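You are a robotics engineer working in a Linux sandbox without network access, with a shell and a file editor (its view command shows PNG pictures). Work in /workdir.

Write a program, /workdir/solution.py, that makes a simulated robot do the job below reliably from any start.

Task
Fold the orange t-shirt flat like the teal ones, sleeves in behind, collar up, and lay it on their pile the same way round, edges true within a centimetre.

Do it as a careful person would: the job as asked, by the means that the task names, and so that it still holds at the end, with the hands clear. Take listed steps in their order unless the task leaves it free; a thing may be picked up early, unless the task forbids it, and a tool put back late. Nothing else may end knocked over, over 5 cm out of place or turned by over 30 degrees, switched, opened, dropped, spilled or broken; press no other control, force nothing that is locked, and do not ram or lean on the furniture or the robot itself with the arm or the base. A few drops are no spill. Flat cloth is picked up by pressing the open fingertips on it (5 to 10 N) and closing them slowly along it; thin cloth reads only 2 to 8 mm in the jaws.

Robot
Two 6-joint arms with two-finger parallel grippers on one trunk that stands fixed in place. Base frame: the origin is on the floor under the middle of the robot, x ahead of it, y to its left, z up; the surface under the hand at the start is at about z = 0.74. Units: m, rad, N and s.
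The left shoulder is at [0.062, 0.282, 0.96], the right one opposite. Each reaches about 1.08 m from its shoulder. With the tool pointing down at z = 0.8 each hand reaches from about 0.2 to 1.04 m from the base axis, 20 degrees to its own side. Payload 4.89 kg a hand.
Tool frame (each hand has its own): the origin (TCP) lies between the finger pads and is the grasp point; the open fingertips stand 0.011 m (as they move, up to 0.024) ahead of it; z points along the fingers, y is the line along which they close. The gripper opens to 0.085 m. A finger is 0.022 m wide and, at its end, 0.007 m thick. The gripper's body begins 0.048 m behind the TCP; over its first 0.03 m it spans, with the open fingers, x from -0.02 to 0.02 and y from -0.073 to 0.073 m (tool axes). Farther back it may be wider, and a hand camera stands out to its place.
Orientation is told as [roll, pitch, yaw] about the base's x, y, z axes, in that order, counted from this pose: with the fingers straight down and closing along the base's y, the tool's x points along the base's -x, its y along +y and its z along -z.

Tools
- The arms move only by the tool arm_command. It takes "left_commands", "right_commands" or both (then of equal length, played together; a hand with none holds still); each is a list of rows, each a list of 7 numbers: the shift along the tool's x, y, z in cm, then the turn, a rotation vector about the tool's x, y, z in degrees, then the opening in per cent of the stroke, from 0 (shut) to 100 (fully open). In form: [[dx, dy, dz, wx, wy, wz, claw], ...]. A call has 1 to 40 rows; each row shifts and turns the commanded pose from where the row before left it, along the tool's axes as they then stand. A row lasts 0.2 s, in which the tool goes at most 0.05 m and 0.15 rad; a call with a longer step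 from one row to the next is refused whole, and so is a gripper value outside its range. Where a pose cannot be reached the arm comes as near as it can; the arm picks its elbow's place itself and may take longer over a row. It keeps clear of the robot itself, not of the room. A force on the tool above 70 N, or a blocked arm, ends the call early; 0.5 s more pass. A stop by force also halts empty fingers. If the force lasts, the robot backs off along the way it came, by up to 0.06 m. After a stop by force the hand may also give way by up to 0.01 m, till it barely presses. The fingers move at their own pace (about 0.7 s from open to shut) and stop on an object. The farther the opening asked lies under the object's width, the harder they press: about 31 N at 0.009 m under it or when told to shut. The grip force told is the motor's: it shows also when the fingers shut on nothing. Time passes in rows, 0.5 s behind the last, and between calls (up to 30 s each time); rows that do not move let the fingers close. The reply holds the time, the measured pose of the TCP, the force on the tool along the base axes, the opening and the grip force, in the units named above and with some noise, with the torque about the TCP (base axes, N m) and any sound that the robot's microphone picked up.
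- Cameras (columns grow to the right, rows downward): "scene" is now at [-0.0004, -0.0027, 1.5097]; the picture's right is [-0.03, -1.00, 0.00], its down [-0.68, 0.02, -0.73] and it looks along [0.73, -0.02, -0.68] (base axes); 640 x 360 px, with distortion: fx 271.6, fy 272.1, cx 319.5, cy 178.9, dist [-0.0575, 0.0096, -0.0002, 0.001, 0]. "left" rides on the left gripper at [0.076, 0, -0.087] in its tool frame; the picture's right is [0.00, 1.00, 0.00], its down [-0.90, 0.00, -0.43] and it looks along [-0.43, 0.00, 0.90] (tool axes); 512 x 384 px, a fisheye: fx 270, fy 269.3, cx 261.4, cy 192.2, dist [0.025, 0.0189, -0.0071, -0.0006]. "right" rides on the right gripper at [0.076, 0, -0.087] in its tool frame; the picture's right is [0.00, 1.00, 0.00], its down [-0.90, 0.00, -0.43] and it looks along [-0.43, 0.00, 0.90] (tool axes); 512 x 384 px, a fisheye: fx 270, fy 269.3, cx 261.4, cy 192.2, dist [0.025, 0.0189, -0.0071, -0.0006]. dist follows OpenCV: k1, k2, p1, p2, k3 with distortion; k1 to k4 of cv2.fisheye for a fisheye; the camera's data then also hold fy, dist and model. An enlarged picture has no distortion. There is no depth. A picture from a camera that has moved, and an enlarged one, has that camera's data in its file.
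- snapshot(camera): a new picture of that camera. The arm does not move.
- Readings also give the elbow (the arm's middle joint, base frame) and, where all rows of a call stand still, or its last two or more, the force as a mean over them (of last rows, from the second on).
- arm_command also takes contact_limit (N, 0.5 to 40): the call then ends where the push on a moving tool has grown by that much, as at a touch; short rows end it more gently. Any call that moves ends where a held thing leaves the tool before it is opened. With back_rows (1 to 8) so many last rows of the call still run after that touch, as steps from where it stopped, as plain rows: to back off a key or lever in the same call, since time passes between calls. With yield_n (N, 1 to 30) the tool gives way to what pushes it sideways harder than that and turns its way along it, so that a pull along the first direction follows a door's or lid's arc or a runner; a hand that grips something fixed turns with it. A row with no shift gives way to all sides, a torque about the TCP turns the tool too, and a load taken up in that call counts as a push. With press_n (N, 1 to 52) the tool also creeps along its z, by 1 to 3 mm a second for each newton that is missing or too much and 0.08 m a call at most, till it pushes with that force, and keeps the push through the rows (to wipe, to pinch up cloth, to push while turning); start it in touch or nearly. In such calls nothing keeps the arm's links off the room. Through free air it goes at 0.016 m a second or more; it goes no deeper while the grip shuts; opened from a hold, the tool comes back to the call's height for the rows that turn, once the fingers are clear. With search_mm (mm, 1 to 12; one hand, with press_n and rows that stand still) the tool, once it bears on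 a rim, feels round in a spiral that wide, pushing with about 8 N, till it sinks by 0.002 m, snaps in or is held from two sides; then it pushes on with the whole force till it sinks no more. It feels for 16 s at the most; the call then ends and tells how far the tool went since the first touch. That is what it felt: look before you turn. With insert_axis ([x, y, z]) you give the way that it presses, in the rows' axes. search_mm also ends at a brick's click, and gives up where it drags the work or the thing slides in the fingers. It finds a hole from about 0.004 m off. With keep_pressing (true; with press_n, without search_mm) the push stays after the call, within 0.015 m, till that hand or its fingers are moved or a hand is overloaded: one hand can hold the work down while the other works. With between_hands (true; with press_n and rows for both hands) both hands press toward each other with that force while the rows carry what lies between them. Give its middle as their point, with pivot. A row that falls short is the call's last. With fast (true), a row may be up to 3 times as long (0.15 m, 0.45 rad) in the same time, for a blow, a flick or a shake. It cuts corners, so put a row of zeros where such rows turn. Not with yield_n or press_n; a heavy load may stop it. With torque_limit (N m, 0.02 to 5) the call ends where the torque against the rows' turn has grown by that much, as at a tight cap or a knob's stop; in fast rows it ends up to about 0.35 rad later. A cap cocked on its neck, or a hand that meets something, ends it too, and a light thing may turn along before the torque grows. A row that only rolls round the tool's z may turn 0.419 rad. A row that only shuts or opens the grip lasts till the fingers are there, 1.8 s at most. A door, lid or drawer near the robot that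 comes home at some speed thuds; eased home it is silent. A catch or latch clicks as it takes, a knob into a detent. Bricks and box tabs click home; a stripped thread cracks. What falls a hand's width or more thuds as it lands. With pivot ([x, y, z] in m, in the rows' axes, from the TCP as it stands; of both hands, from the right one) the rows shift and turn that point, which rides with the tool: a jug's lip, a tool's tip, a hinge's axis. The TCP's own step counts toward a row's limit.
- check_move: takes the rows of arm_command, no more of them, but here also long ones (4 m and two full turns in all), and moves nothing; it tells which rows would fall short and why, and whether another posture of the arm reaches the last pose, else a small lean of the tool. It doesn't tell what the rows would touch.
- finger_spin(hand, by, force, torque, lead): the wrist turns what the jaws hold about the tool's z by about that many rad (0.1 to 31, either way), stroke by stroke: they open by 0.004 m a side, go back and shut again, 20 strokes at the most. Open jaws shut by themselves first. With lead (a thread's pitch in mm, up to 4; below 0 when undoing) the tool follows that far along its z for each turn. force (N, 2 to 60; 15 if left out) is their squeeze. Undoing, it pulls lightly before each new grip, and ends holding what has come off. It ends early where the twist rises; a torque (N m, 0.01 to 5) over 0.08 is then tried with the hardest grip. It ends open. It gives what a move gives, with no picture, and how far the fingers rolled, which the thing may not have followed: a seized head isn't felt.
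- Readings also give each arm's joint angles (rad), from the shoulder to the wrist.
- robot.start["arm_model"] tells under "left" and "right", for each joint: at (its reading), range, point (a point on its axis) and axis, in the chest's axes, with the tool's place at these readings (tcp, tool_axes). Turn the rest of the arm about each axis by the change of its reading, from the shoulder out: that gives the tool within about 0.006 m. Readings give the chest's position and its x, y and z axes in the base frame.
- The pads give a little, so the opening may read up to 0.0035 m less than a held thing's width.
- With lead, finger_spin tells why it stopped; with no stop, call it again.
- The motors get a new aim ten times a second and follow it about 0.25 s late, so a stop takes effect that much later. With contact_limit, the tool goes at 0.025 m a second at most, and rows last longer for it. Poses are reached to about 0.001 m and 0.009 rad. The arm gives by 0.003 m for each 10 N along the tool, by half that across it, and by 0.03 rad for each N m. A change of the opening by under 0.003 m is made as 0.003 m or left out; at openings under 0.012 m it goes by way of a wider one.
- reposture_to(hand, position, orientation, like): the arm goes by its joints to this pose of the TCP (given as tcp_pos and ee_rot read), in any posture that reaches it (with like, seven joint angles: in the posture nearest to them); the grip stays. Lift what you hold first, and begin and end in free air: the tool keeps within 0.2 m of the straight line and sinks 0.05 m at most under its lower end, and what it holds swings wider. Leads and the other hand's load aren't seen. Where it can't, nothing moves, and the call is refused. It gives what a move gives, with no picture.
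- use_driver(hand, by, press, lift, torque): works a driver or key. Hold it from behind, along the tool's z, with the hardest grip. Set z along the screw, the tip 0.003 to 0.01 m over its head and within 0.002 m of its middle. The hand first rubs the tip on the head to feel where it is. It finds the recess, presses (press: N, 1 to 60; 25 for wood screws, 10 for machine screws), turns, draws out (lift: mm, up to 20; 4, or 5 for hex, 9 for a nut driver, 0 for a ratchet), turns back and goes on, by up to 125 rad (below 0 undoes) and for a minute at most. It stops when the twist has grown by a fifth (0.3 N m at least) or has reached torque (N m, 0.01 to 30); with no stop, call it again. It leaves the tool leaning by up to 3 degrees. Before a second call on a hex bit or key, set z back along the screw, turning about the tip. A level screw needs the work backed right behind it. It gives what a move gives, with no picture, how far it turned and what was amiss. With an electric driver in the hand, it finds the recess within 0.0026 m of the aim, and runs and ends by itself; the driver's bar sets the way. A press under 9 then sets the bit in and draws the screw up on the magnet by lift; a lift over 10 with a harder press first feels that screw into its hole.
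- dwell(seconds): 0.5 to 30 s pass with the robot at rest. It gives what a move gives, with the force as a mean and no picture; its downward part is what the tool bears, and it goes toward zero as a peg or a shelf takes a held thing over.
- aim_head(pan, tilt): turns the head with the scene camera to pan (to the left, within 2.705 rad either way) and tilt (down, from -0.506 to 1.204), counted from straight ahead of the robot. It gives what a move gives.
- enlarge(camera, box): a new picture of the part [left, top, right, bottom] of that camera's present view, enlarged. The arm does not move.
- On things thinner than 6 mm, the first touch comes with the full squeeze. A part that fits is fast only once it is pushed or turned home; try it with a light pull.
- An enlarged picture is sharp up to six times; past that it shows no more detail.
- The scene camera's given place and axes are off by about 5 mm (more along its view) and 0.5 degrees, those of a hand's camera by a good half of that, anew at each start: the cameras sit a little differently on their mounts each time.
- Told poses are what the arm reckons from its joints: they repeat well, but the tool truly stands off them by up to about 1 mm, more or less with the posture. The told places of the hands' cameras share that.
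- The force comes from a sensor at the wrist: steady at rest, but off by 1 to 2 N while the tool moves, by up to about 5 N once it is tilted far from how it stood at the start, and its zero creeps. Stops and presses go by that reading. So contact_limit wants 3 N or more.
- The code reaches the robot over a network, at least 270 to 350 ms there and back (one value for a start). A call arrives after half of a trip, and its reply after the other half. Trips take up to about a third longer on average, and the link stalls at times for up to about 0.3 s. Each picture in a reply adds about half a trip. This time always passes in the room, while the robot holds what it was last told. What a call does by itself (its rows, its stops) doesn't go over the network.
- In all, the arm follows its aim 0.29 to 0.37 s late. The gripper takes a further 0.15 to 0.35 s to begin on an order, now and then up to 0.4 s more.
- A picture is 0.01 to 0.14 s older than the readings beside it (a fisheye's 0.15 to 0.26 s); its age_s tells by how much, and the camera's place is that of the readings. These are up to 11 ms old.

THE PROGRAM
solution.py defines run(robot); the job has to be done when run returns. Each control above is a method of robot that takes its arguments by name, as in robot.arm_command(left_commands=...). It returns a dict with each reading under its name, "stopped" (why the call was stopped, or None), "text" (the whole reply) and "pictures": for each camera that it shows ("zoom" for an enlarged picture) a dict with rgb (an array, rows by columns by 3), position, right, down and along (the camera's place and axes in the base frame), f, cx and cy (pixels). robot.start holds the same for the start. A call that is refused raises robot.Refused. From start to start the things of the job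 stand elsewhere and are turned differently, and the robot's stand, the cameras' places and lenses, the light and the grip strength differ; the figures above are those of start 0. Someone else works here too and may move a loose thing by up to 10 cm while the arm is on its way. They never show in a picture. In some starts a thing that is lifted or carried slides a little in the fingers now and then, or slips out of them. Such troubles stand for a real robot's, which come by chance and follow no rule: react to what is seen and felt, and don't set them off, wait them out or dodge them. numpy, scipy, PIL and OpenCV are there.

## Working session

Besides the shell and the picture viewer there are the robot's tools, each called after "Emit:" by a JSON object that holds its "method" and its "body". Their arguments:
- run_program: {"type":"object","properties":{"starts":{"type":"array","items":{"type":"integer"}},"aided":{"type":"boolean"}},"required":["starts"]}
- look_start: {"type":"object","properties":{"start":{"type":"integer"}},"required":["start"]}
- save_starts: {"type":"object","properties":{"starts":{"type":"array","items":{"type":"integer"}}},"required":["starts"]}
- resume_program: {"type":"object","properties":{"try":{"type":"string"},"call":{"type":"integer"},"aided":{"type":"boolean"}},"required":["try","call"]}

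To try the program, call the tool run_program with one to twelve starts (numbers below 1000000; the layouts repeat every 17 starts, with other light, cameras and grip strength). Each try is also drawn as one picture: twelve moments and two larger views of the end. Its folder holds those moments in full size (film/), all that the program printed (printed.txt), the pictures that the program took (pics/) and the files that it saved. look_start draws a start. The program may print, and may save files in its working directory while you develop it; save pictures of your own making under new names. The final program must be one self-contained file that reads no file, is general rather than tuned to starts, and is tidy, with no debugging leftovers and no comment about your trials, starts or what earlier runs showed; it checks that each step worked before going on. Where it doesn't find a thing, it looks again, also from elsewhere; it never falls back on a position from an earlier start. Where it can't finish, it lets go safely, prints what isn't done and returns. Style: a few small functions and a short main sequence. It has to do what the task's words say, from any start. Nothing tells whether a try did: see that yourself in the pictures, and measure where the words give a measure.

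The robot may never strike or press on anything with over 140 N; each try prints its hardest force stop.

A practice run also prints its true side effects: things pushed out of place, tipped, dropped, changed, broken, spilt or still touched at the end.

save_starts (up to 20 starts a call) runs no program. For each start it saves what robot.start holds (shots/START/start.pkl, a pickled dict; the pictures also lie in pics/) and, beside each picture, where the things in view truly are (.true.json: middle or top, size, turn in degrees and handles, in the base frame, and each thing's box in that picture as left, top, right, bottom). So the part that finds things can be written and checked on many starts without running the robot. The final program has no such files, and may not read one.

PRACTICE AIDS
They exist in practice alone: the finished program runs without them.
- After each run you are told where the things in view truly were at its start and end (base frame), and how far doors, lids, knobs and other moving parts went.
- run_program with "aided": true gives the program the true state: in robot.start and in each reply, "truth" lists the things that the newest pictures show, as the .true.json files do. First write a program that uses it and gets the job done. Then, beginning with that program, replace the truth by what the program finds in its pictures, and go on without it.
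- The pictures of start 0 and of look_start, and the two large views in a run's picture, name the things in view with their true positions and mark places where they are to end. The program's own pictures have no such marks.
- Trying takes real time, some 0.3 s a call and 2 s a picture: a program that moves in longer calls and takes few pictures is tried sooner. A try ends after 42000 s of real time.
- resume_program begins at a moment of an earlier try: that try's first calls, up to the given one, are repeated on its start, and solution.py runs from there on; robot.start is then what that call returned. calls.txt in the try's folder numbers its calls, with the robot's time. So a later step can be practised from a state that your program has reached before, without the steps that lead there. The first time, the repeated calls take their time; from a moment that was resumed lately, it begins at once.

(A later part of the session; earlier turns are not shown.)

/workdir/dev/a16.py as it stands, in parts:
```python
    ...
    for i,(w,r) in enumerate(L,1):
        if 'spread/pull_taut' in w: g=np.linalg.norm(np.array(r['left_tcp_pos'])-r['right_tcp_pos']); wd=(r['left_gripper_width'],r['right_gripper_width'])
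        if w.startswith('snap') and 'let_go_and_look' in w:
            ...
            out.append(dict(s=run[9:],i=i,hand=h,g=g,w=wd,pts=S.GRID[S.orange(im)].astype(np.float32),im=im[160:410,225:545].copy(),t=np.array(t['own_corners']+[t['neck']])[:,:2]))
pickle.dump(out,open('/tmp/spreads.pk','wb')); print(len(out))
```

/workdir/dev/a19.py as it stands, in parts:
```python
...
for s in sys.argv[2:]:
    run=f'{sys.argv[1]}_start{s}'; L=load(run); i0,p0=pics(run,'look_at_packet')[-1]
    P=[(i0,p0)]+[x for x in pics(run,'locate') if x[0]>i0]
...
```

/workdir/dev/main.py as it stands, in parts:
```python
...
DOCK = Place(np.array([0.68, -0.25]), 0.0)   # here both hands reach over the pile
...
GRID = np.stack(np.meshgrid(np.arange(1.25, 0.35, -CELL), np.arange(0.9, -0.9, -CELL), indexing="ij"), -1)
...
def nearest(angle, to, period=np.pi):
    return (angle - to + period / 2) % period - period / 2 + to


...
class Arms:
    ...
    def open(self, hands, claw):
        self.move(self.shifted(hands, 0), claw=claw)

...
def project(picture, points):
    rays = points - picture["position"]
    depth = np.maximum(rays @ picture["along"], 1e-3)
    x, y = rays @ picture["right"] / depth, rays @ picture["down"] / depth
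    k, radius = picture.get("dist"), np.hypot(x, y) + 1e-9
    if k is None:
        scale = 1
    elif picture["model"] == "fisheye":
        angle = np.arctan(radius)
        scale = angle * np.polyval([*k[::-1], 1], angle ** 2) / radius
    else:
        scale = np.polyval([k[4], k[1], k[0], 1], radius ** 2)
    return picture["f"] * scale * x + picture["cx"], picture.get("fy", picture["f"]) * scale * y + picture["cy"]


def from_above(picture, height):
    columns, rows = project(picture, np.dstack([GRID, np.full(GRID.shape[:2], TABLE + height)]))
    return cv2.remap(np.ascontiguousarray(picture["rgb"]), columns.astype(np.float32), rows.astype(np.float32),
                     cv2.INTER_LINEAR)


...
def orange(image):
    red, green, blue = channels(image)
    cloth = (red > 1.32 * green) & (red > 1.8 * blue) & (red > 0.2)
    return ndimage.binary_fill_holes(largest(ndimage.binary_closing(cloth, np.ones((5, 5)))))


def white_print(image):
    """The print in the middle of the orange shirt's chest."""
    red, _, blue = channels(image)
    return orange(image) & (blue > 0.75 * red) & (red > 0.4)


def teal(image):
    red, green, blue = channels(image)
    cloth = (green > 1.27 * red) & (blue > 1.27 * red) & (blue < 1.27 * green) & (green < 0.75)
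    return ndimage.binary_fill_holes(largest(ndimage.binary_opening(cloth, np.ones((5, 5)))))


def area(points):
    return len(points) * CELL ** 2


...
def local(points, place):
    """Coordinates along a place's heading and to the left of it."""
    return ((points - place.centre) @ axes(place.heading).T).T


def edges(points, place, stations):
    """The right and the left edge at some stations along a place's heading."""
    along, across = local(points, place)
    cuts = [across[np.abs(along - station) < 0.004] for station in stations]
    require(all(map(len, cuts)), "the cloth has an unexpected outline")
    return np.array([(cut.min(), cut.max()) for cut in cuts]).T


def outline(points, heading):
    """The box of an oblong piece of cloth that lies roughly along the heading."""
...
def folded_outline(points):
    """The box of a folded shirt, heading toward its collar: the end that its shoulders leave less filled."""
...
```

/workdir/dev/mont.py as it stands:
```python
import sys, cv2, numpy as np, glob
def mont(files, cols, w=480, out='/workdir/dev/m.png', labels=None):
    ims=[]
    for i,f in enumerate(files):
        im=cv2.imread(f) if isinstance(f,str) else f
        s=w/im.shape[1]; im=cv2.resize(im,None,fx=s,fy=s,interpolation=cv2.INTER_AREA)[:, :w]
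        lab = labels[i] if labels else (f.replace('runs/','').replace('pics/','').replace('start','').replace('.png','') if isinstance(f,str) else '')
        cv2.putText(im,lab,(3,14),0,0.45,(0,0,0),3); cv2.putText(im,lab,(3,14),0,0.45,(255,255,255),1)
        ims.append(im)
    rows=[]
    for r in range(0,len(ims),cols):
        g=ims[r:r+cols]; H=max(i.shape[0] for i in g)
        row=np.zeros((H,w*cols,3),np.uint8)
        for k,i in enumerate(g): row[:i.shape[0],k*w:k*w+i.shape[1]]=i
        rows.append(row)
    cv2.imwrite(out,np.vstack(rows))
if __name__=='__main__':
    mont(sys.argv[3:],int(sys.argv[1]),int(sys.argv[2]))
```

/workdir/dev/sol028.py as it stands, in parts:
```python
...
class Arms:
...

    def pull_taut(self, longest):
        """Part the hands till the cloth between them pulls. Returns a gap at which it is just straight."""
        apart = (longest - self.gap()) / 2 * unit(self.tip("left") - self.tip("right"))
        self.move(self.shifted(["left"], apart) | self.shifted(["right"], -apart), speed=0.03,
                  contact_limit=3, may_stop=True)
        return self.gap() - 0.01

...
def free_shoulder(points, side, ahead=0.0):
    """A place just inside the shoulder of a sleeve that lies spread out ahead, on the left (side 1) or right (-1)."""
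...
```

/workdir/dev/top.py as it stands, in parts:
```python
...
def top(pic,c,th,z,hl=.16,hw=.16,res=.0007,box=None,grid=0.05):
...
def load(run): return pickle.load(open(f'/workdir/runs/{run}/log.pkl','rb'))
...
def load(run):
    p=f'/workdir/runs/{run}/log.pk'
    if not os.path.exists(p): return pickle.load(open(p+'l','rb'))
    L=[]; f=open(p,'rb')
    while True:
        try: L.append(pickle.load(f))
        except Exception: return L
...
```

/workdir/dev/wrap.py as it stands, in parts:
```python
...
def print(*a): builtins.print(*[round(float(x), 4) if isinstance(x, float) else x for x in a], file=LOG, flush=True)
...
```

View /workdir/runs/028_start118/film.png

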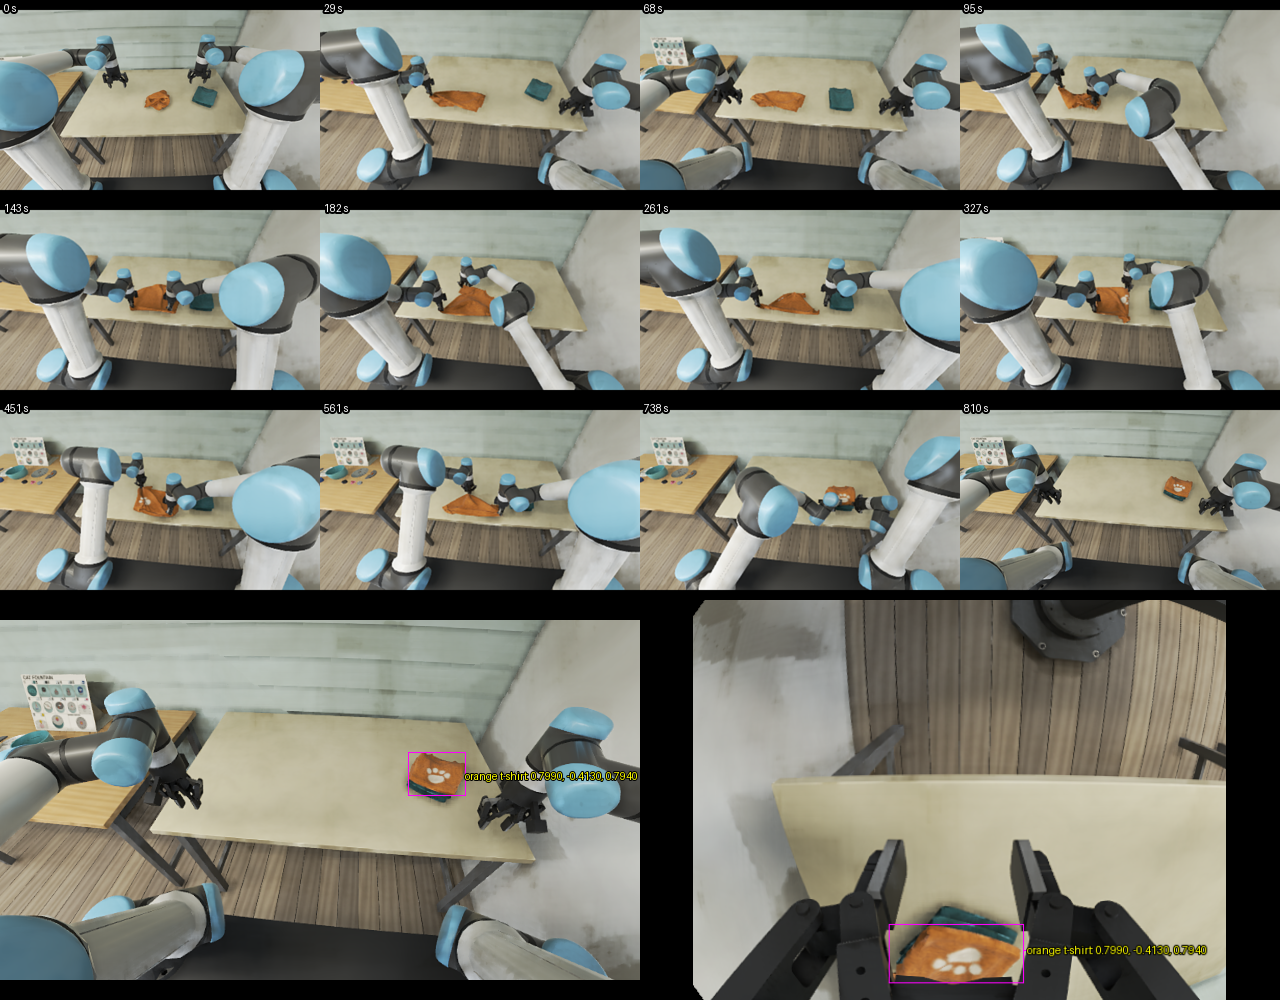

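```bash
cd /workdir; cat > dev/pp.py <<'E'
import sys,glob,json,os,cv2,numpy as np
sys.path.insert(0,'/workdir/dev')
from top import top,project
from mont import mont
import main as S
def P(run):
    out=[]
    for f in sorted(glob.glob(f'/workdir/runs/{run}/pics/*.json')):
        if 'true' in f: continue
        p=json.load(open(f))
        for k in ('position','right','down','along'): p[k]=np.array(p[k])
        p['rgb']=cv2.imread(f[:-5]+'.png')[:,:,::-1].copy(); p['name']=os.path.basename(f)[:-5]
        out.append(p)
    return out[3:]
def packet_pics(run):
    """(pile picture before the last fold, pictures after)"""
    ps=[p for p in P(run) if 'right' in p['name']]
    last=None
    for i,p in enumerate(ps):
        t=S.GRID[S.teal(S.from_above(p,0.032))]
        if 0.03<S.area(t)<0.05 and np.linalg.norm(t.mean(0)-S.DOCK.centre)<0.04 and np.linalg.norm(p['position'][:2]-S.DOCK.centre)<0.08: last=i; o=S.outline(t,0)
    return o,ps[last],ps[last+1:]
E
cat > dev/b1.py <<'E'
from pp import *
ims=[];labs=[]
for s in sys.argv[2:]:
    run=f'{sys.argv[1]}_start{s}'
    o,p0,after=packet_pics(run)
    dock=[p for p in after if np.linalg.norm(p['position']-after[0]['position'])<0.01]
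    if not after: continue
    p=dock[-1]; im=S.from_above(p,0.06); sh=S.GRID[S.orange(im)]; ch=S.GRID[S.white_print(im)]
    hl,hw=o.length/2+S.RIM,o.width.mean()/2+S.RIM
    try:
        al,ac=S.local(sh,o); r,l=S.edges(sh,o,np.linspace(-0.08,0.065,12))
        print(s,len(dock),'miss near/far/right/left mm',np.round(1000*np.r_[-al.min()-hl,al.max()-hl,-r.mean()-hw,l.mean()-hw]),'maxout',np.round(1000*np.r_[-ac.min()-hw,ac.max()-hw]),'print',np.round(1000*S.local(ch,o).mean(1)))
    except Exception as e: print(s,e); continue
    ims.append(top(p,o.centre,o.heading,0.802,.17,.15,.001,box=(2*hl,2*hw),grid=0)); labs.append(f"{s} {p['name']}")
    p=after[-1]; sh=S.GRID[S.orange(S.from_above(p,0.06))]; q=S.folded_outline(sh)
    ims.append(top(p,q.centre,S.nearest(q.heading,0),0.802,.17,.15,.001,grid=0)); labs.append(f"{s} end")
mont(ims,6,300,labels=labs)
E
cd dev; python3 b1.py 028 102 103 104 106 109 111 112 113 115 116 118
```

```text
102 4 miss near/far/right/left mm [-3.  2. -1. -2.] maxout [4. 1.] print [-35.  -2.]
103 4 miss near/far/right/left mm [ 2.  3. -1.  1.] maxout [5. 6.] print [-34.   8.]
104 5 miss near/far/right/left mm [-2.  0.  1. -4.] maxout [ 9. -2.] print [-38.   3.]
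106 4 miss near/far/right/left mm [-2. -7. -5. -1.] maxout [-3.  3.] print [-39.   2.]
109 4 miss near/far/right/left mm [-0.  6. -1. -3.] maxout [ 4. -0.] print [-36.   1.]
111 3 miss near/far/right/left mm [ 2.  4.  1. -1.] maxout [6. 6.] print [-26.   6.]
112 4 miss near/far/right/left mm [ 4.  6. -3.  1.] maxout [4. 8.] print [-42.   7.]
113 4 miss near/far/right/left mm [ 0.  4. -4. -4.] maxout [-2.  3.] print [-33.  -7.]
115 5 miss near/far/right/left mm [ 2. -6.  1. -6.] maxout [ 7. -1.] print [-44.   7.]
116 3 miss near/far/right/left mm [4. 4. 1. 1.] maxout [5. 5.] print [-36.   5.]
118 4 miss near/far/right/left mm [-2. -2. -1.  2.] maxout [3. 8.] print [-40.  -5.]
```

View /workdir/dev/m.png

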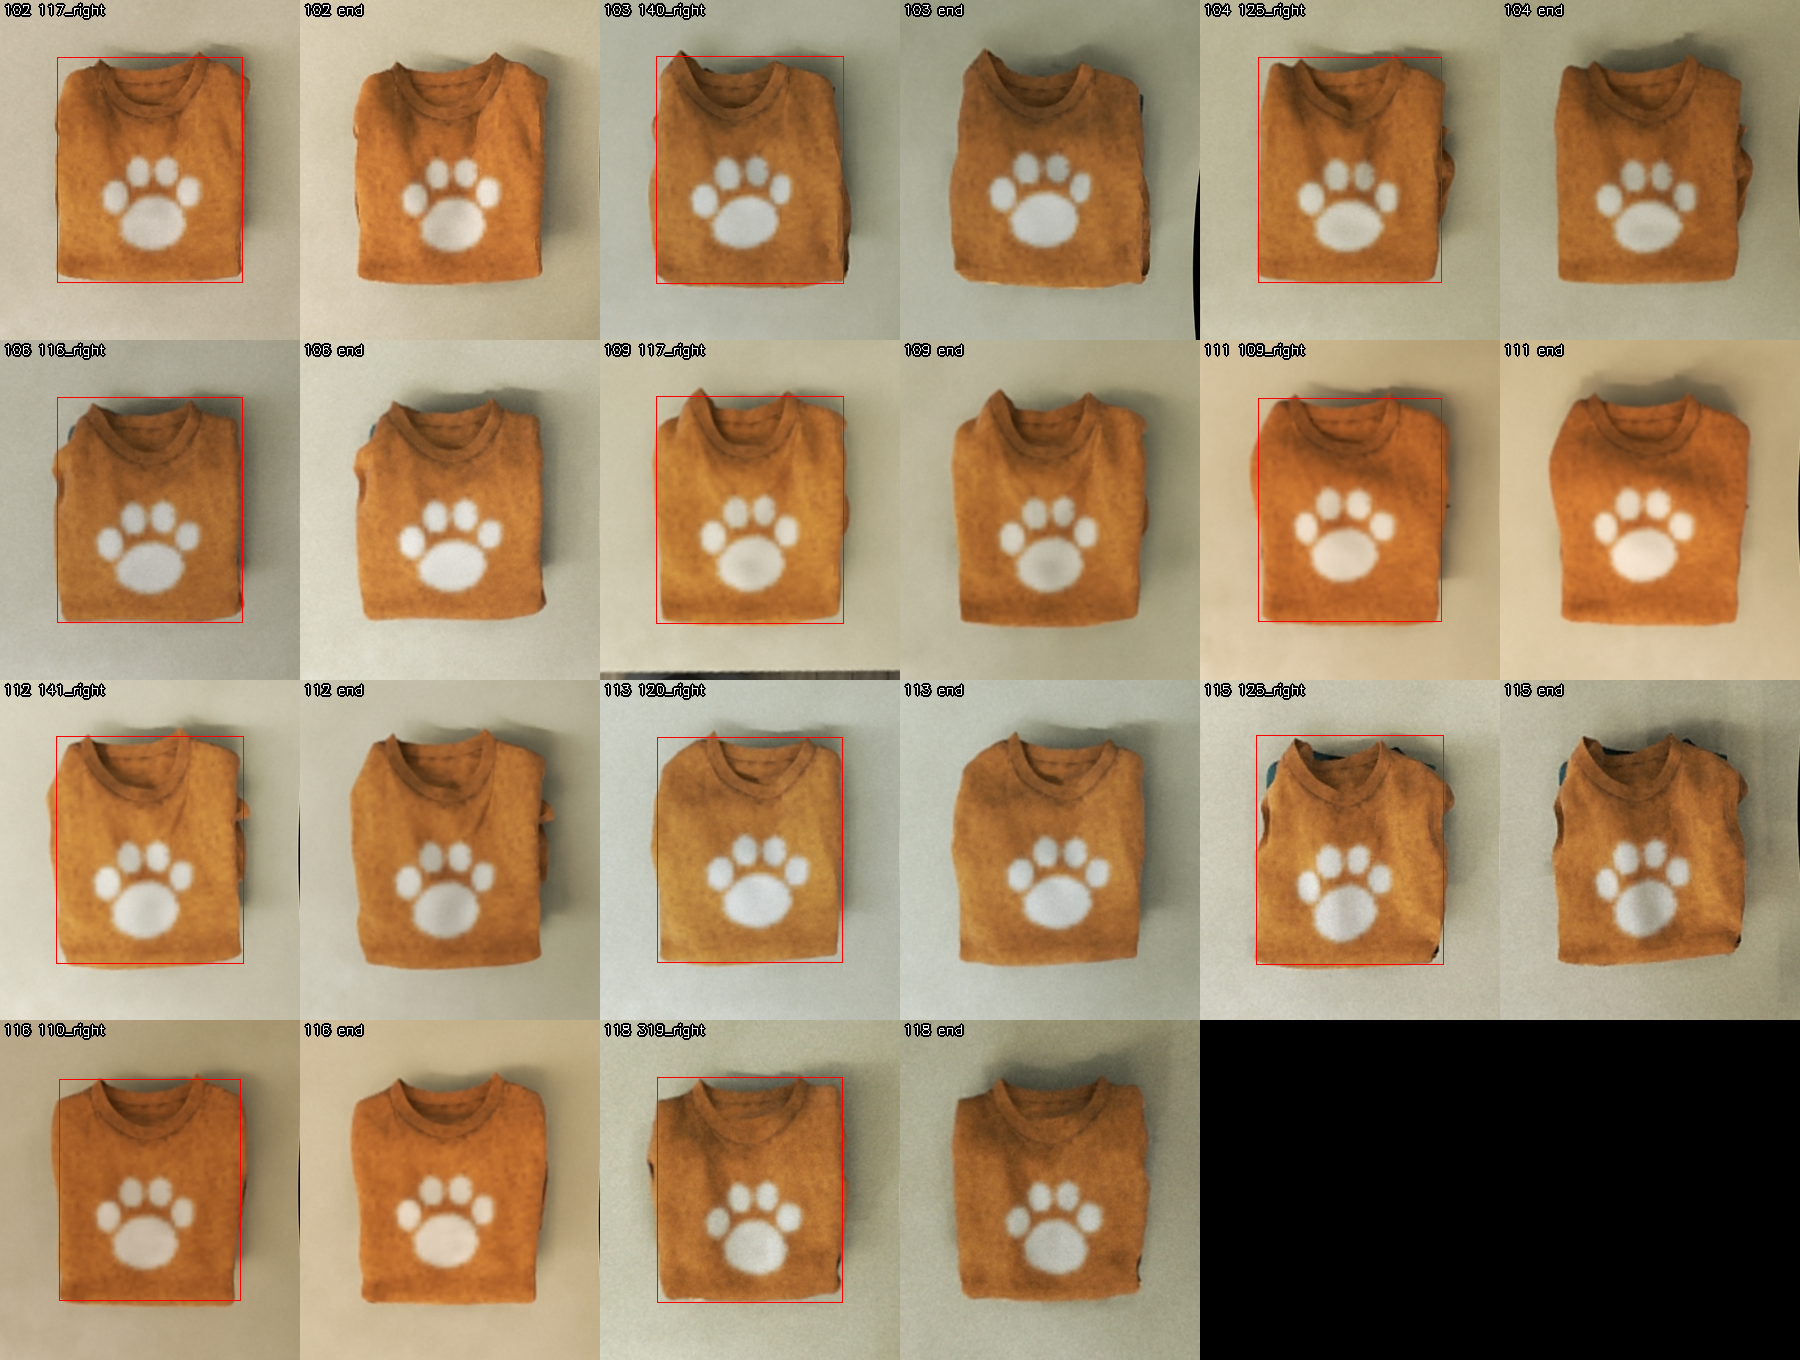

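```bash
cd /workdir/dev; cat > b2.py <<'E'
from pp import *
run=sys.argv[1]; lo=int(sys.argv[2]) if len(sys.argv)>2 else 0; hi=int(sys.argv[3]) if len(sys.argv)>3 else 9999
ims=[];labs=[]
for p in P(run):
    n=int(p['name'].split('_')[0])
    if not lo<=n<=hi: continue
    ims.append(top(p,(0.72,0.13),0,0.747,.27,.36,.0024,grid=0)); labs.append(p['name'])
mont(ims,6,300,labels=labs); print(len(ims))
E
python3 b2.py 028_start107; cp m.png m1.png; python3 - <<'E'
import cv2,glob
fs=sorted(glob.glob('/workdir/runs/028_start118/film/*.png')); print(fs[-3:]); a=cv2.imread(fs[-1]); b=cv2.imread(fs[-2]); print(a.shape)
import numpy as np
h,w=a.shape[:2]
c=lambda im,x,y:cv2.resize(im[int((y-.14)*h):int((y+.14)*h),int((x-.09)*w):int((x+.09)*w)],(700,612),interpolation=cv2.INTER_CUBIC)
cv2.imwrite('/workdir/dev/m2.png',np.hstack([c(a,.68,.43),c(b,.63,.5)]))
E
awk '{print $1,$2,$4}' ../runs/028_start107/calls.txt | grep -E 'snap|enl' | tr '\n' ';'
```

```text
46
['/workdir/runs/028_start118/film/09_561s.png', '/workdir/runs/028_start118/film/10_738s.png', '/workdir/runs/028_start118/film/11_810s.png']
(400, 640, 3)
5 7.5 enlarge;14 37.6 enlarge;16 42.5 snapshot;24 63.3 snapshot;28 70.4 enlarge;33 91.0 enlarge;43 121.3 snapshot;57 158.0 snapshot;61 165.3 enlarge;66 181.8 enlarge;76 214.3 snapshot;86 242.1 snapshot;96 271.4 snapshot;106 299.9 snapshot;116 330.7 snapshot;126 354.6 snapshot;136 382.7 snapshot;146 414.2 snapshot;158 446.7 snapshot;162 453.9 enlarge;167 470.6 enlarge;177 503.1 snapshot;187 528.2 snapshot;197 556.0 snapshot;209 588.8 snapshot;213 596.0 enlarge;218 613.0 enlarge;228 643.7 snapshot;238 674.9 snapshot;248 698.5 snapshot;258 730.8 snapshot;268 761.5 snapshot;282 794.8 snapshot;286 801.9 enlarge;291 818.5 enlarge;301 851.9 snapshot;311 879.8 snapshot;321 906.4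 snapshot;331 934.7 snapshot;341 966.8 snapshot;351 994.5 snapshot;361 1023.0 snapshot;371 1046.8 snapshot;383 1080.8 snapshot;385 1082.6 snapshot;393 1102.0 snapshot;
```

View /workdir/dev/m1.png

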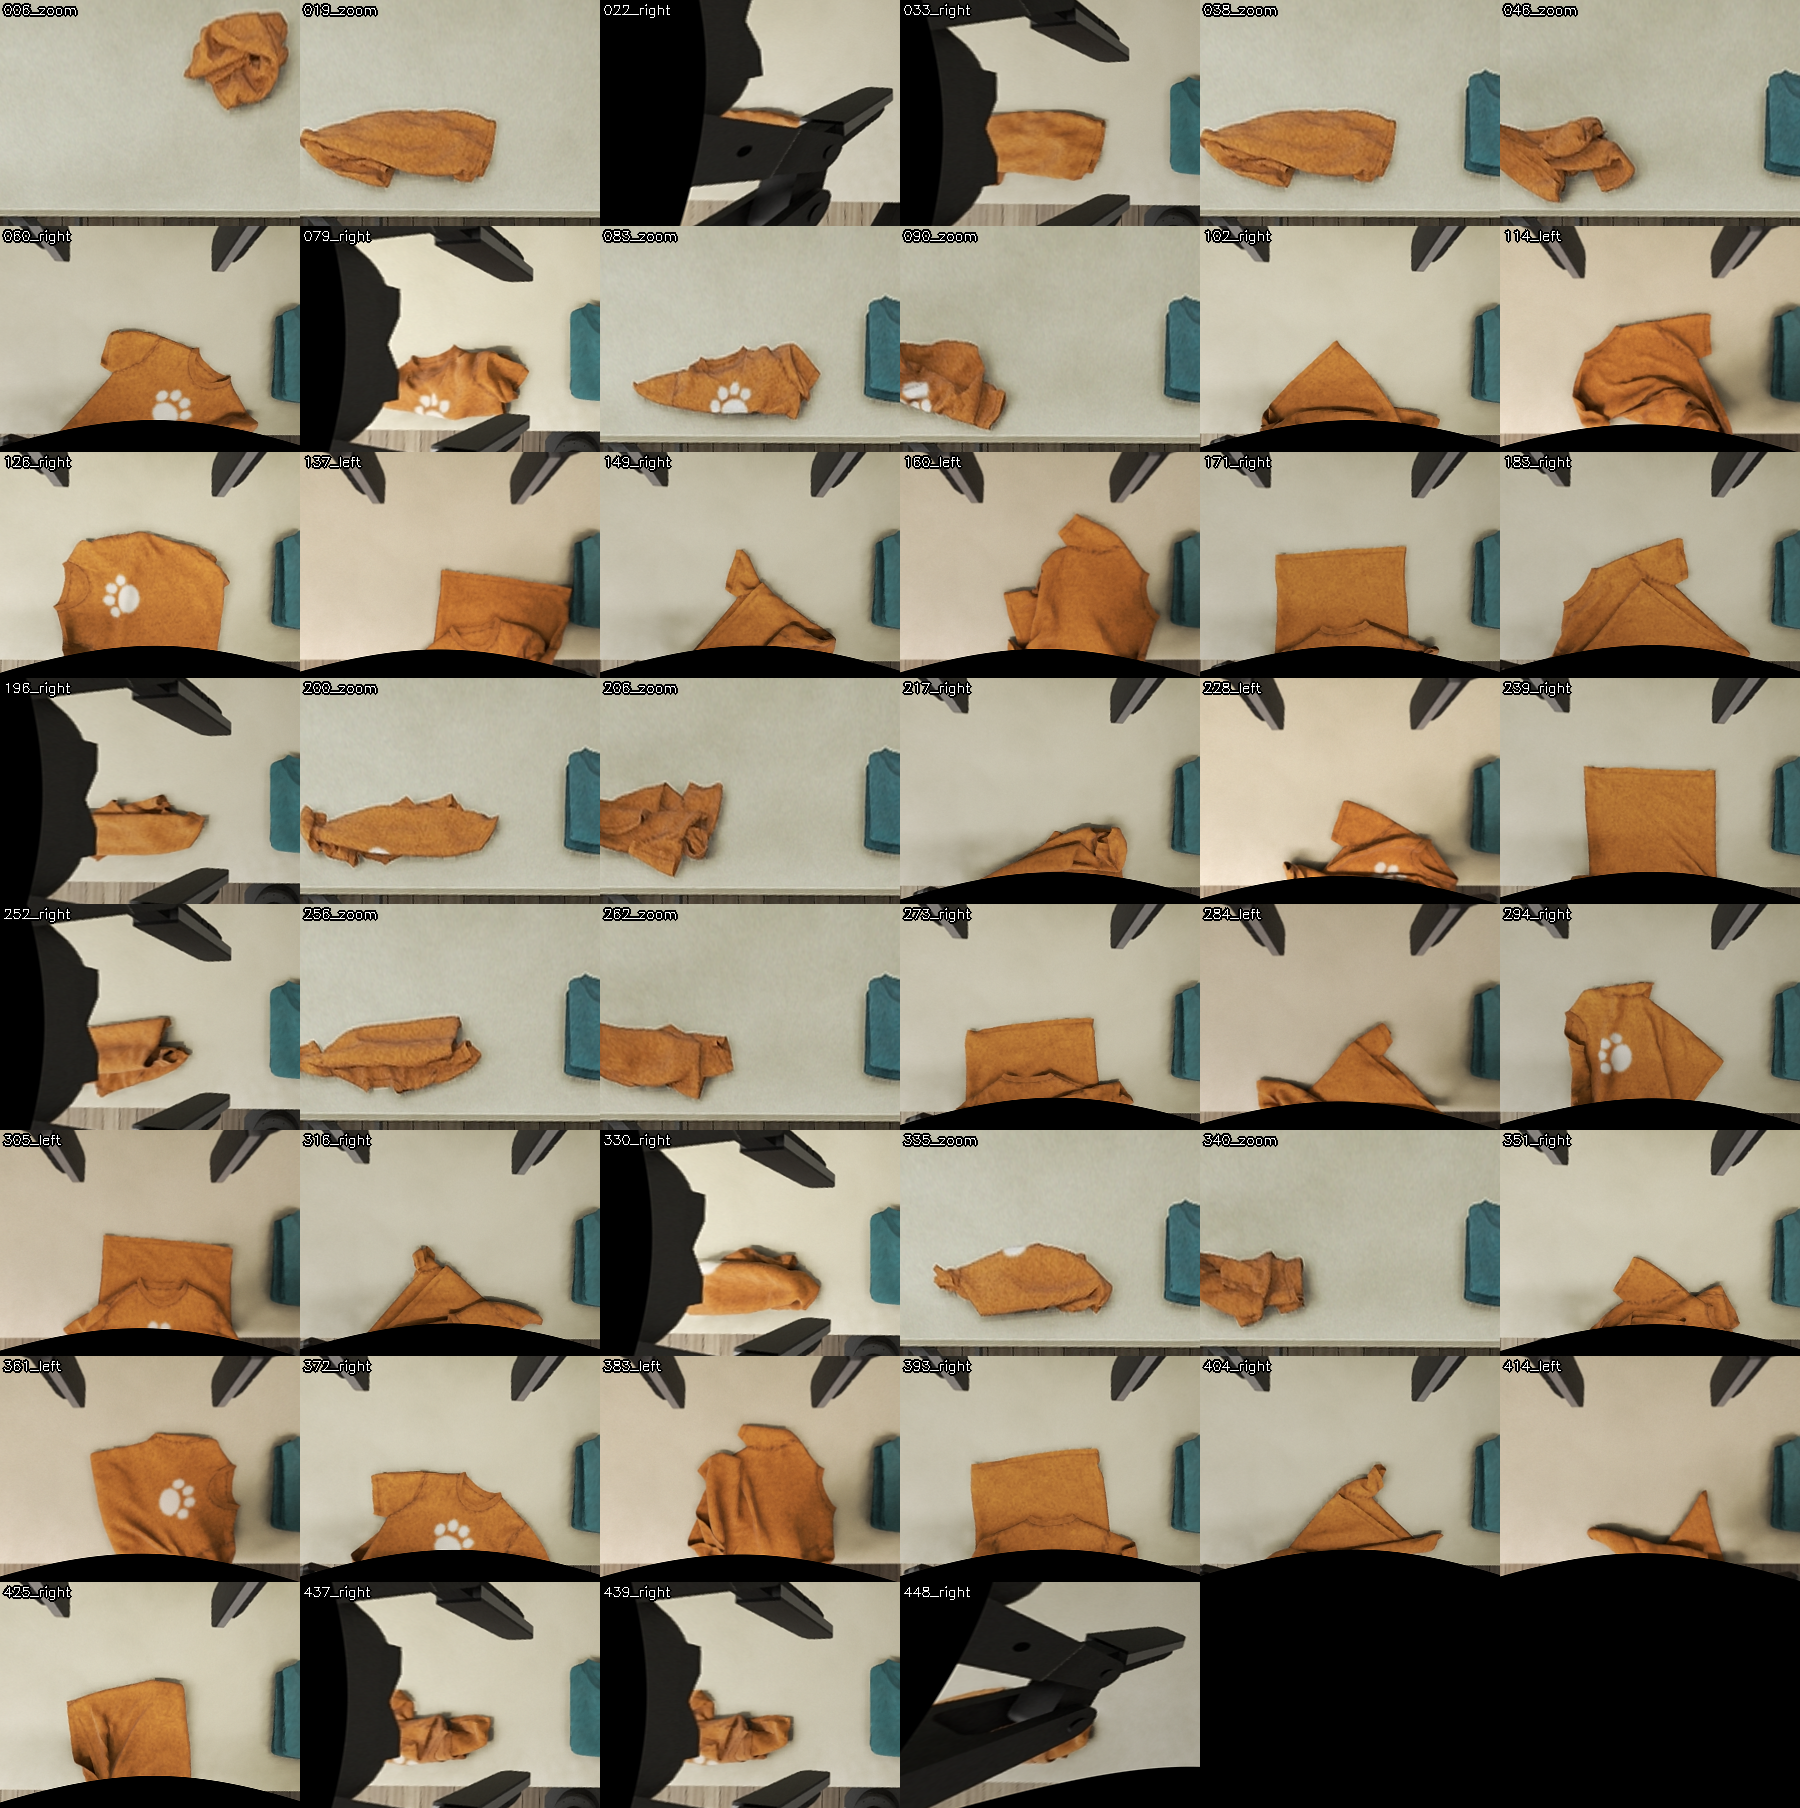

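View /workdir/dev/m2.png

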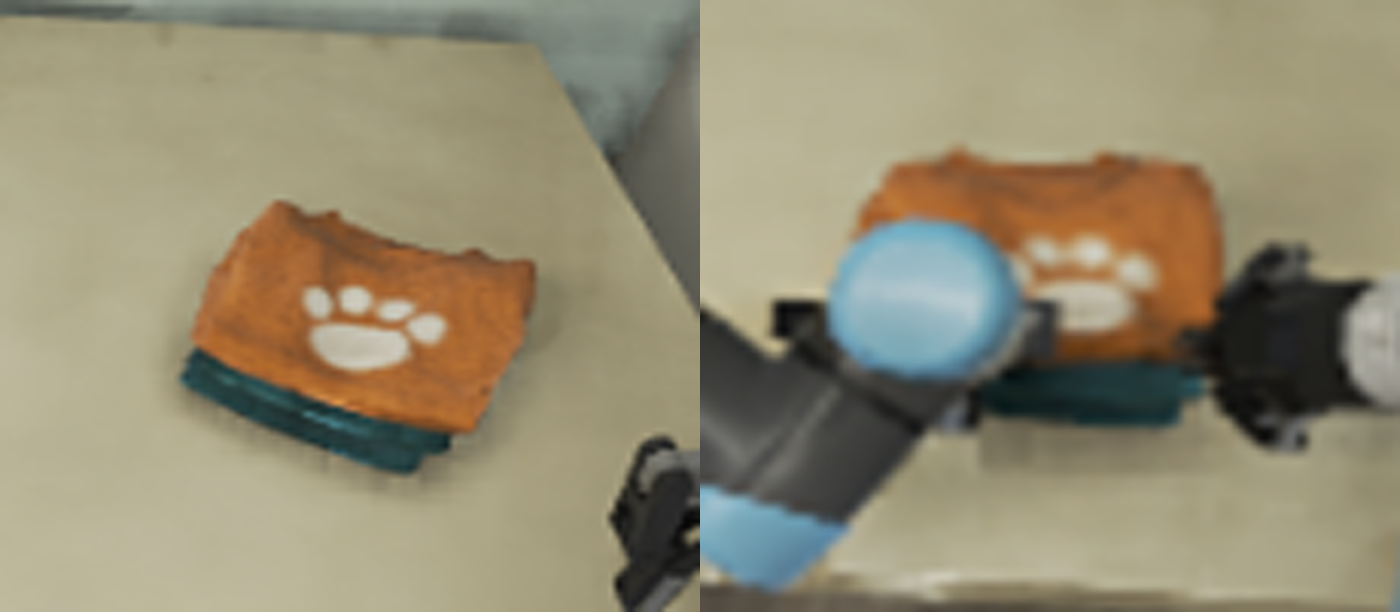

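```bash
cd /workdir/dev; cat > b3.py <<'E'
from pp import *
ims=[];labs=[]
for s in sys.argv[2:]:
  for p in P(f'{sys.argv[1]}_start{s}'):
    if 'zoom' not in p['name'] and (p['position'][1]<-0.12): continue
    ims.append(top(p,(0.74,0.13),0,0.747,.27,.36,.0024,grid=0)); labs.append(s+' '+p['name'])
mont(ims,7,270,labels=labs); print(len(ims))
E
python3 b3.py 028 118 103 112; for s in 107 106; do ls -l --time-style=+%H:%M ../runs/028_start$s/pics/*.json | awk '{n=split($7,a,"/"); printf "%s %s; ", $6, substr(a[n],1,3)}'; echo; done; sed -n 43,58p ../runs/028_start107/calls.txt | tr '\n' ';'; nproc
```

```text
43
00:00 000; 00:00 000; 00:00 000; 00:00 006; 00:00 019; 00:00 022; 00:00 033; 00:00 038; 00:00 046; 00:00 060; 00:00 079; 00:00 083; 00:00 090; 00:00 102; 00:00 114; 00:00 126; 00:00 137; 00:00 149; 00:00 160; 00:00 171; 00:00 183; 00:00 196; 00:00 200; 00:00 206; 00:00 217; 00:00 228; 00:00 239; 00:00 252; 00:00 256; 00:00 262; 00:00 273; 00:00 284; 00:00 294; 00:00 305; 00:00 316; 00:00 330; 00:00 335; 00:00 340; 00:00 351; 00:00 361; 00:00 372; 00:00 383; 00:00 393; 00:00 404; 00:00 414; 00:00 425; 00:00 437; 00:00 439; 00:00 448; 
00:00 000; 00:00 000; 00:00 000; 00:00 006; 00:00 019; 00:00 022; 00:00 032; 00:00 037; 00:00 045; 00:00 059; 00:00 072; 00:00 087; 00:00 089; 00:00 104; 00:00 111; 00:00 114; 00:00 116; 00:00 122; 
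43 121.3 s snapshot;44 124.0 s arm_command;45 125.8 s arm_command;46 129.7 s arm_command;47 132.9 s arm_command;48 135.1 s arm_command;49 136.9 s arm_command;50 138.2 s arm_command;51 141.0 s arm_command;52 145.1 s arm_command;53 147.1 s arm_command;54 148.4 s arm_command;55 153.4 s arm_command;56 157.7 s arm_command;57 158.0 s snapshot;58 160.2 s arm_command;2
```

View /workdir/dev/m.png

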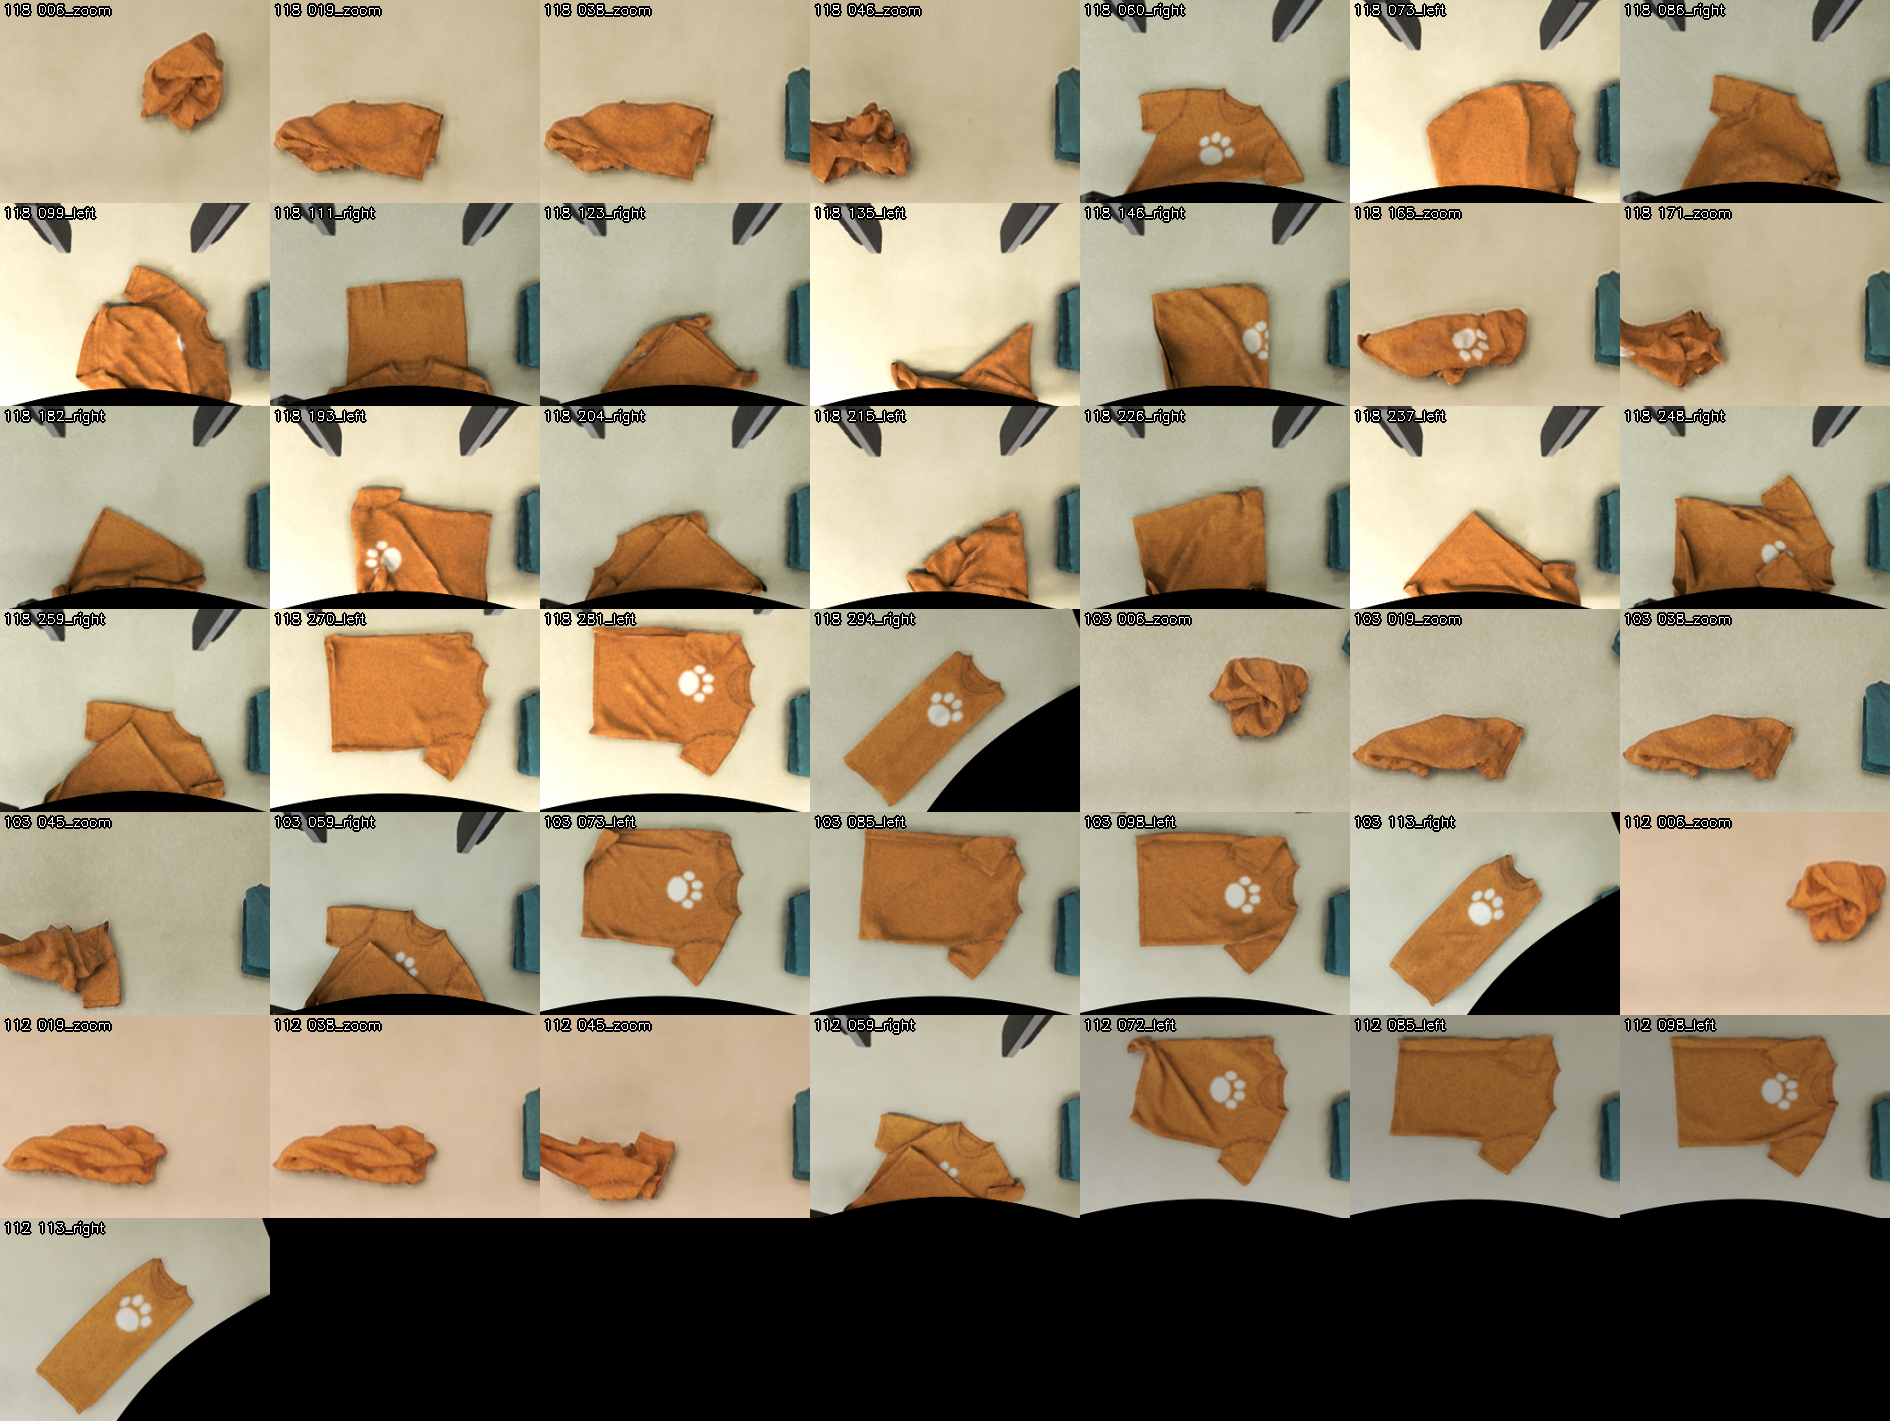

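```bash
cd /workdir/dev; cat > spreads.py <<'E'
from pp import *
import pickle
from top import load
D=[]
for d in sorted(glob.glob('/workdir/runs/028_start*')):
    run=os.path.basename(d)
    for p in P(run):
        if 'zoom' in p['name']: continue
        pos=p['position']
        if abs(pos[0]-0.72)<0.06 and abs(pos[1]-0.15)<0.02 and pos[2]<1.17 and abs(p['right'][1])>0.98:
            D.append(dict(run=run,name=p['name'],hand=p['name'].split('_')[1],pic=p,gap=None))
for d in sorted(glob.glob('/workdir/runs/02[45]_start*')):
    run=os.path.basename(d); L=load(run); gap=None
    for i,(w,r) in enumerate(L,1):
        if 'pull_taut' in w: gap=np.linalg.norm(np.subtract(r['left_tcp_pos'],r['right_tcp_pos']))-0.01
        if r.get('pictures') and 'snap' in w:
            h,p=list(r['pictures'].items())[0]; pos=p['position']
            if abs(pos[0]-0.72)<0.06 and abs(pos[1]-0.15)<0.02 and pos[2]<1.17 and abs(p['right'][1])>0.98:
                D.append(dict(run=run,name=f'{i}_{h}',hand=h,pic=p,gap=gap))
for e in D:
    e['mask']=S.orange(S.from_above(e['pic'],0.005))
pickle.dump(D,open('/tmp/spreads.pk','wb')); print(len(D))
for e in D:
    pts=S.GRID[e['mask']]; s=S.free_shoulder(pts,1)
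    if s: print(e['run'],e['name'],e['gap'] and round(e['gap'],3),s.centre.round(3),round(s.heading,2))
E
python3 spreads.py
```

```text
33
028_start107 160_left None [ 0.774 -0.025] -0.5
028_start107 228_left None [0.641 0.043] -0.36
028_start118 099_left None [0.787 0.029] -0.38
025_start66 121_left 0.283 [0.626 0.064] -0.48
025_start79 53_left 0.232 [0.643 0.074] -0.62
025_start82 206_left 0.377 [0.679 0.078] 0.32
025_start85 135_left 0.351 [0.726 0.055] -0.54
025_start88 53_left 0.254 [0.644 0.255] 0.21
025_start88 144_left 0.378 [0.743 0.084] -0.42
```

```bash
cd /workdir/dev; python3 - <<'E'
from pp import *
for p in P('028_start118')[3:12]: print(p['name'],p['position'],p['right'])
E
```

```text
033_right [ 0.6811 -0.2664  1.1416] [-1.      0.0023  0.0045]
038_zoom [-0.0059  0.0079  1.5013] [ 0.0983 -0.9952  0.    ]
046_zoom [-0.0057  0.008   1.5013] [ 9.840e-02 -9.951e-01  1.000e-04]
060_right [0.6312 0.1095 1.1335] [-0.0065  0.9945  0.105 ]
073_left [0.674  0.1492 1.1396] [-0.0016  1.      0.005 ]
086_right [0.6303 0.1091 1.135 ] [-0.0046  0.994   0.1095]
099_left [0.6735 0.1499 1.1412] [7.0e-04 1.0e+00 2.1e-03]
111_right [0.6299 0.1103 1.1339] [-0.0044  0.9944  0.1061]
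123_right [0.6304 0.1102 1.1325] [-0.0095  0.9949  0.1008]
```

```bash
cd /workdir/dev; sed -i 's/abs(pos\[0\]-0.72)<0.06 and abs(pos\[1\]-0.15)<0.02/abs(pos[0]-0.65)<0.05 and abs(pos[1]-0.13)<0.04/' spreads.py; python3 spreads.py; cat > b4.py <<'E'
from pp import *
import pickle
D=pickle.load(open('/tmp/spreads.pk','rb')); ims=[];labs=[]
for e in D:
    pts=S.GRID[e['mask']]; s=S.free_shoulder(pts,1)
    if not s: continue
    im=top(e['pic'],(0.72,0.13),0,0.747,.2,.3,.0024,grid=0)
    cv2.circle(im,(int((.43-s.centre[1])/.0024),int((.92-s.centre[0])/.0024)),4,(255,0,0),2)
    ims.append(im); labs.append(f"{e['run'][9:]} {e['name']} {e['gap'] and round(e['gap'],3)} x{s.centre[0]:.3f}")
mont(ims,7,270,labels=labs)
E
python3 b4.py
```

```text
185
028_start102 059_right None [0.74  0.193] -0.07
028_start103 059_right None [0.74  0.222] -0.02
028_start104 060_right None [0.748 0.2  ] -0.04
028_start106 059_right None [0.744 0.193] -0.05
028_start107 160_left None [ 0.774 -0.025] -0.5
028_start107 228_left None [0.641 0.043] -0.36
028_start107 372_right None [0.7   0.199] 0.09
028_start109 060_right None [0.74  0.195] -0.05
028_start111 060_right None [0.74  0.187] -0.11
028_start112 059_right None [0.714 0.186] -0.14
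028_start113 062_right None [0.734 0.156] -0.16
028_start115 060_right None [0.74  0.192] -0.02
028_start116 060_right None [0.748 0.187] -0.07
028_start118 060_right None [0.758 0.216] 0.14
028_start118 086_right None [0.772 0.129] -0.2
028_start118 099_left None [0.787 0.029] -0.38
028_start118 259_right None [0.742 0.144] -0.04
024_start67 43_right 0.471 [0.748 0.186] -0.02
024_start67 149_right 0.461 [0.726 0.101] -0.2
024_start68 43_right 0.445 [0.76  0.192] -0.04
024_start69 43_right 0.475 [0.742 0.207] -0.05
024_start70 43_right 0.464 [0.746 0.208] -0.02
024_start70 111_right 0.483 [0.706 0.131] -0.23
024_start71 42_right 0.441 [0.732 0.202] -0.02
024_start71 144_right 0.412 [0.676 0.265] 0.21
024_start72 42_right 0.49 [0.764 0.162] -0.02
024_start73 43_right 0.457 [0.736 0.187] -0.07
024_start73 126_right 0.477 [0.72  0.101] -0.11
024_start74 43_right 0.482 [0.746 0.199] -0.05
024_start74 111_right 0.475 [0.71  0.195] -0.11
024_start75 43_right 0.452 [0.744 0.214] 0.0
024_start75 102_right 0.488 [0.772 0.18 ] -0.02
024_start76 43_right 0.49 [0.734 0.183] -0.2
024_start76 111_right 0.483 [0.74  0.199] -0.09
024_start77 43_right 0.486 [0.756 0.213] -0.07
024_start77 111_right 0.489 [0.776 0.179] -0.05
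025_start66 43_right 0.472 [0.746 0.177] -0.09
025_start66 121_left 0.283 [0.626 0.064] -0.48
025_start66 161_right 0.489 [0.724 0.145] -0.23
025_start72 42_right 0.469 [0.754 0.196] 0.0
025_start72 120_right 0.489 [0.748 0.153] -0.09
025_start72 162_right 0.407 [0.672 0.107] -0.23
025_start78 43_right 0.488 [0.74  0.201] -0.05
025_start78 131_right 0.434 [0.621 0.04 ] -0.41
025_start78 173_right 0.487 [0.742 0.202] 0.0
025_start79 43_right 0.198 [0.606 0.077] -0.96
025_start79 53_left 0.232 [0.643 0.074] -0.62
025_start79 63_right 0.368 [0.684 0.069] -0.56
025_start79 93_right 0.431 [0.698 0.158] 0.18
025_start80 43_right 0.46 [0.744 0.2  ] 0.0
025_start80 167_right 0.429 [0.728 0.179] -0.11
025_start81 43_right 0.481 [0.758 0.204] -0.04
025_start81 111_right 0.489 [0.718 0.163] -0.2
025_start82 144_right 0.408 [0.734 0.12 ] -0.12
025_start82 206_left 0.377 [0.679 0.078] 0.32
025_start83 42_right 0.475 [0.762 0.206] -0.04
025_start83 125_right 0.49 [0.738 0.167] -0.2
025_start83 167_right 0.49 [0.778 0.191] -0.07
025_start84 43_right 0.451 [0.75  0.219] -0.05
025_start84 111_right 0.437 [0.68  0.176] 0.0
025_start84 173_right 0.402 [0.583 0.22 ] -0.44
025_start85 43_right 0.273 [0.672 0.286] 0.18
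025_start85 83_right 0.456 [0.708 0.169] -0.09
025_start85 125_right 0.34 [0.656 0.039] -0.54
025_start85 135_left 0.351 [0.726 0.055] -0.54
025_start85 185_right 0.489 [0.726 0.147] -0.2
025_start86 43_right 0.472 [0.736 0.187] -0.09
025_start86 167_right 0.454 [0.732 0.208] -0.04
025_start88 53_left 0.254 [0.644 0.255] 0.21
025_start88 144_left 0.378 [0.743 0.084] -0.42
025_start88 194_right 0.49 [0.74  0.158] -0.16
```

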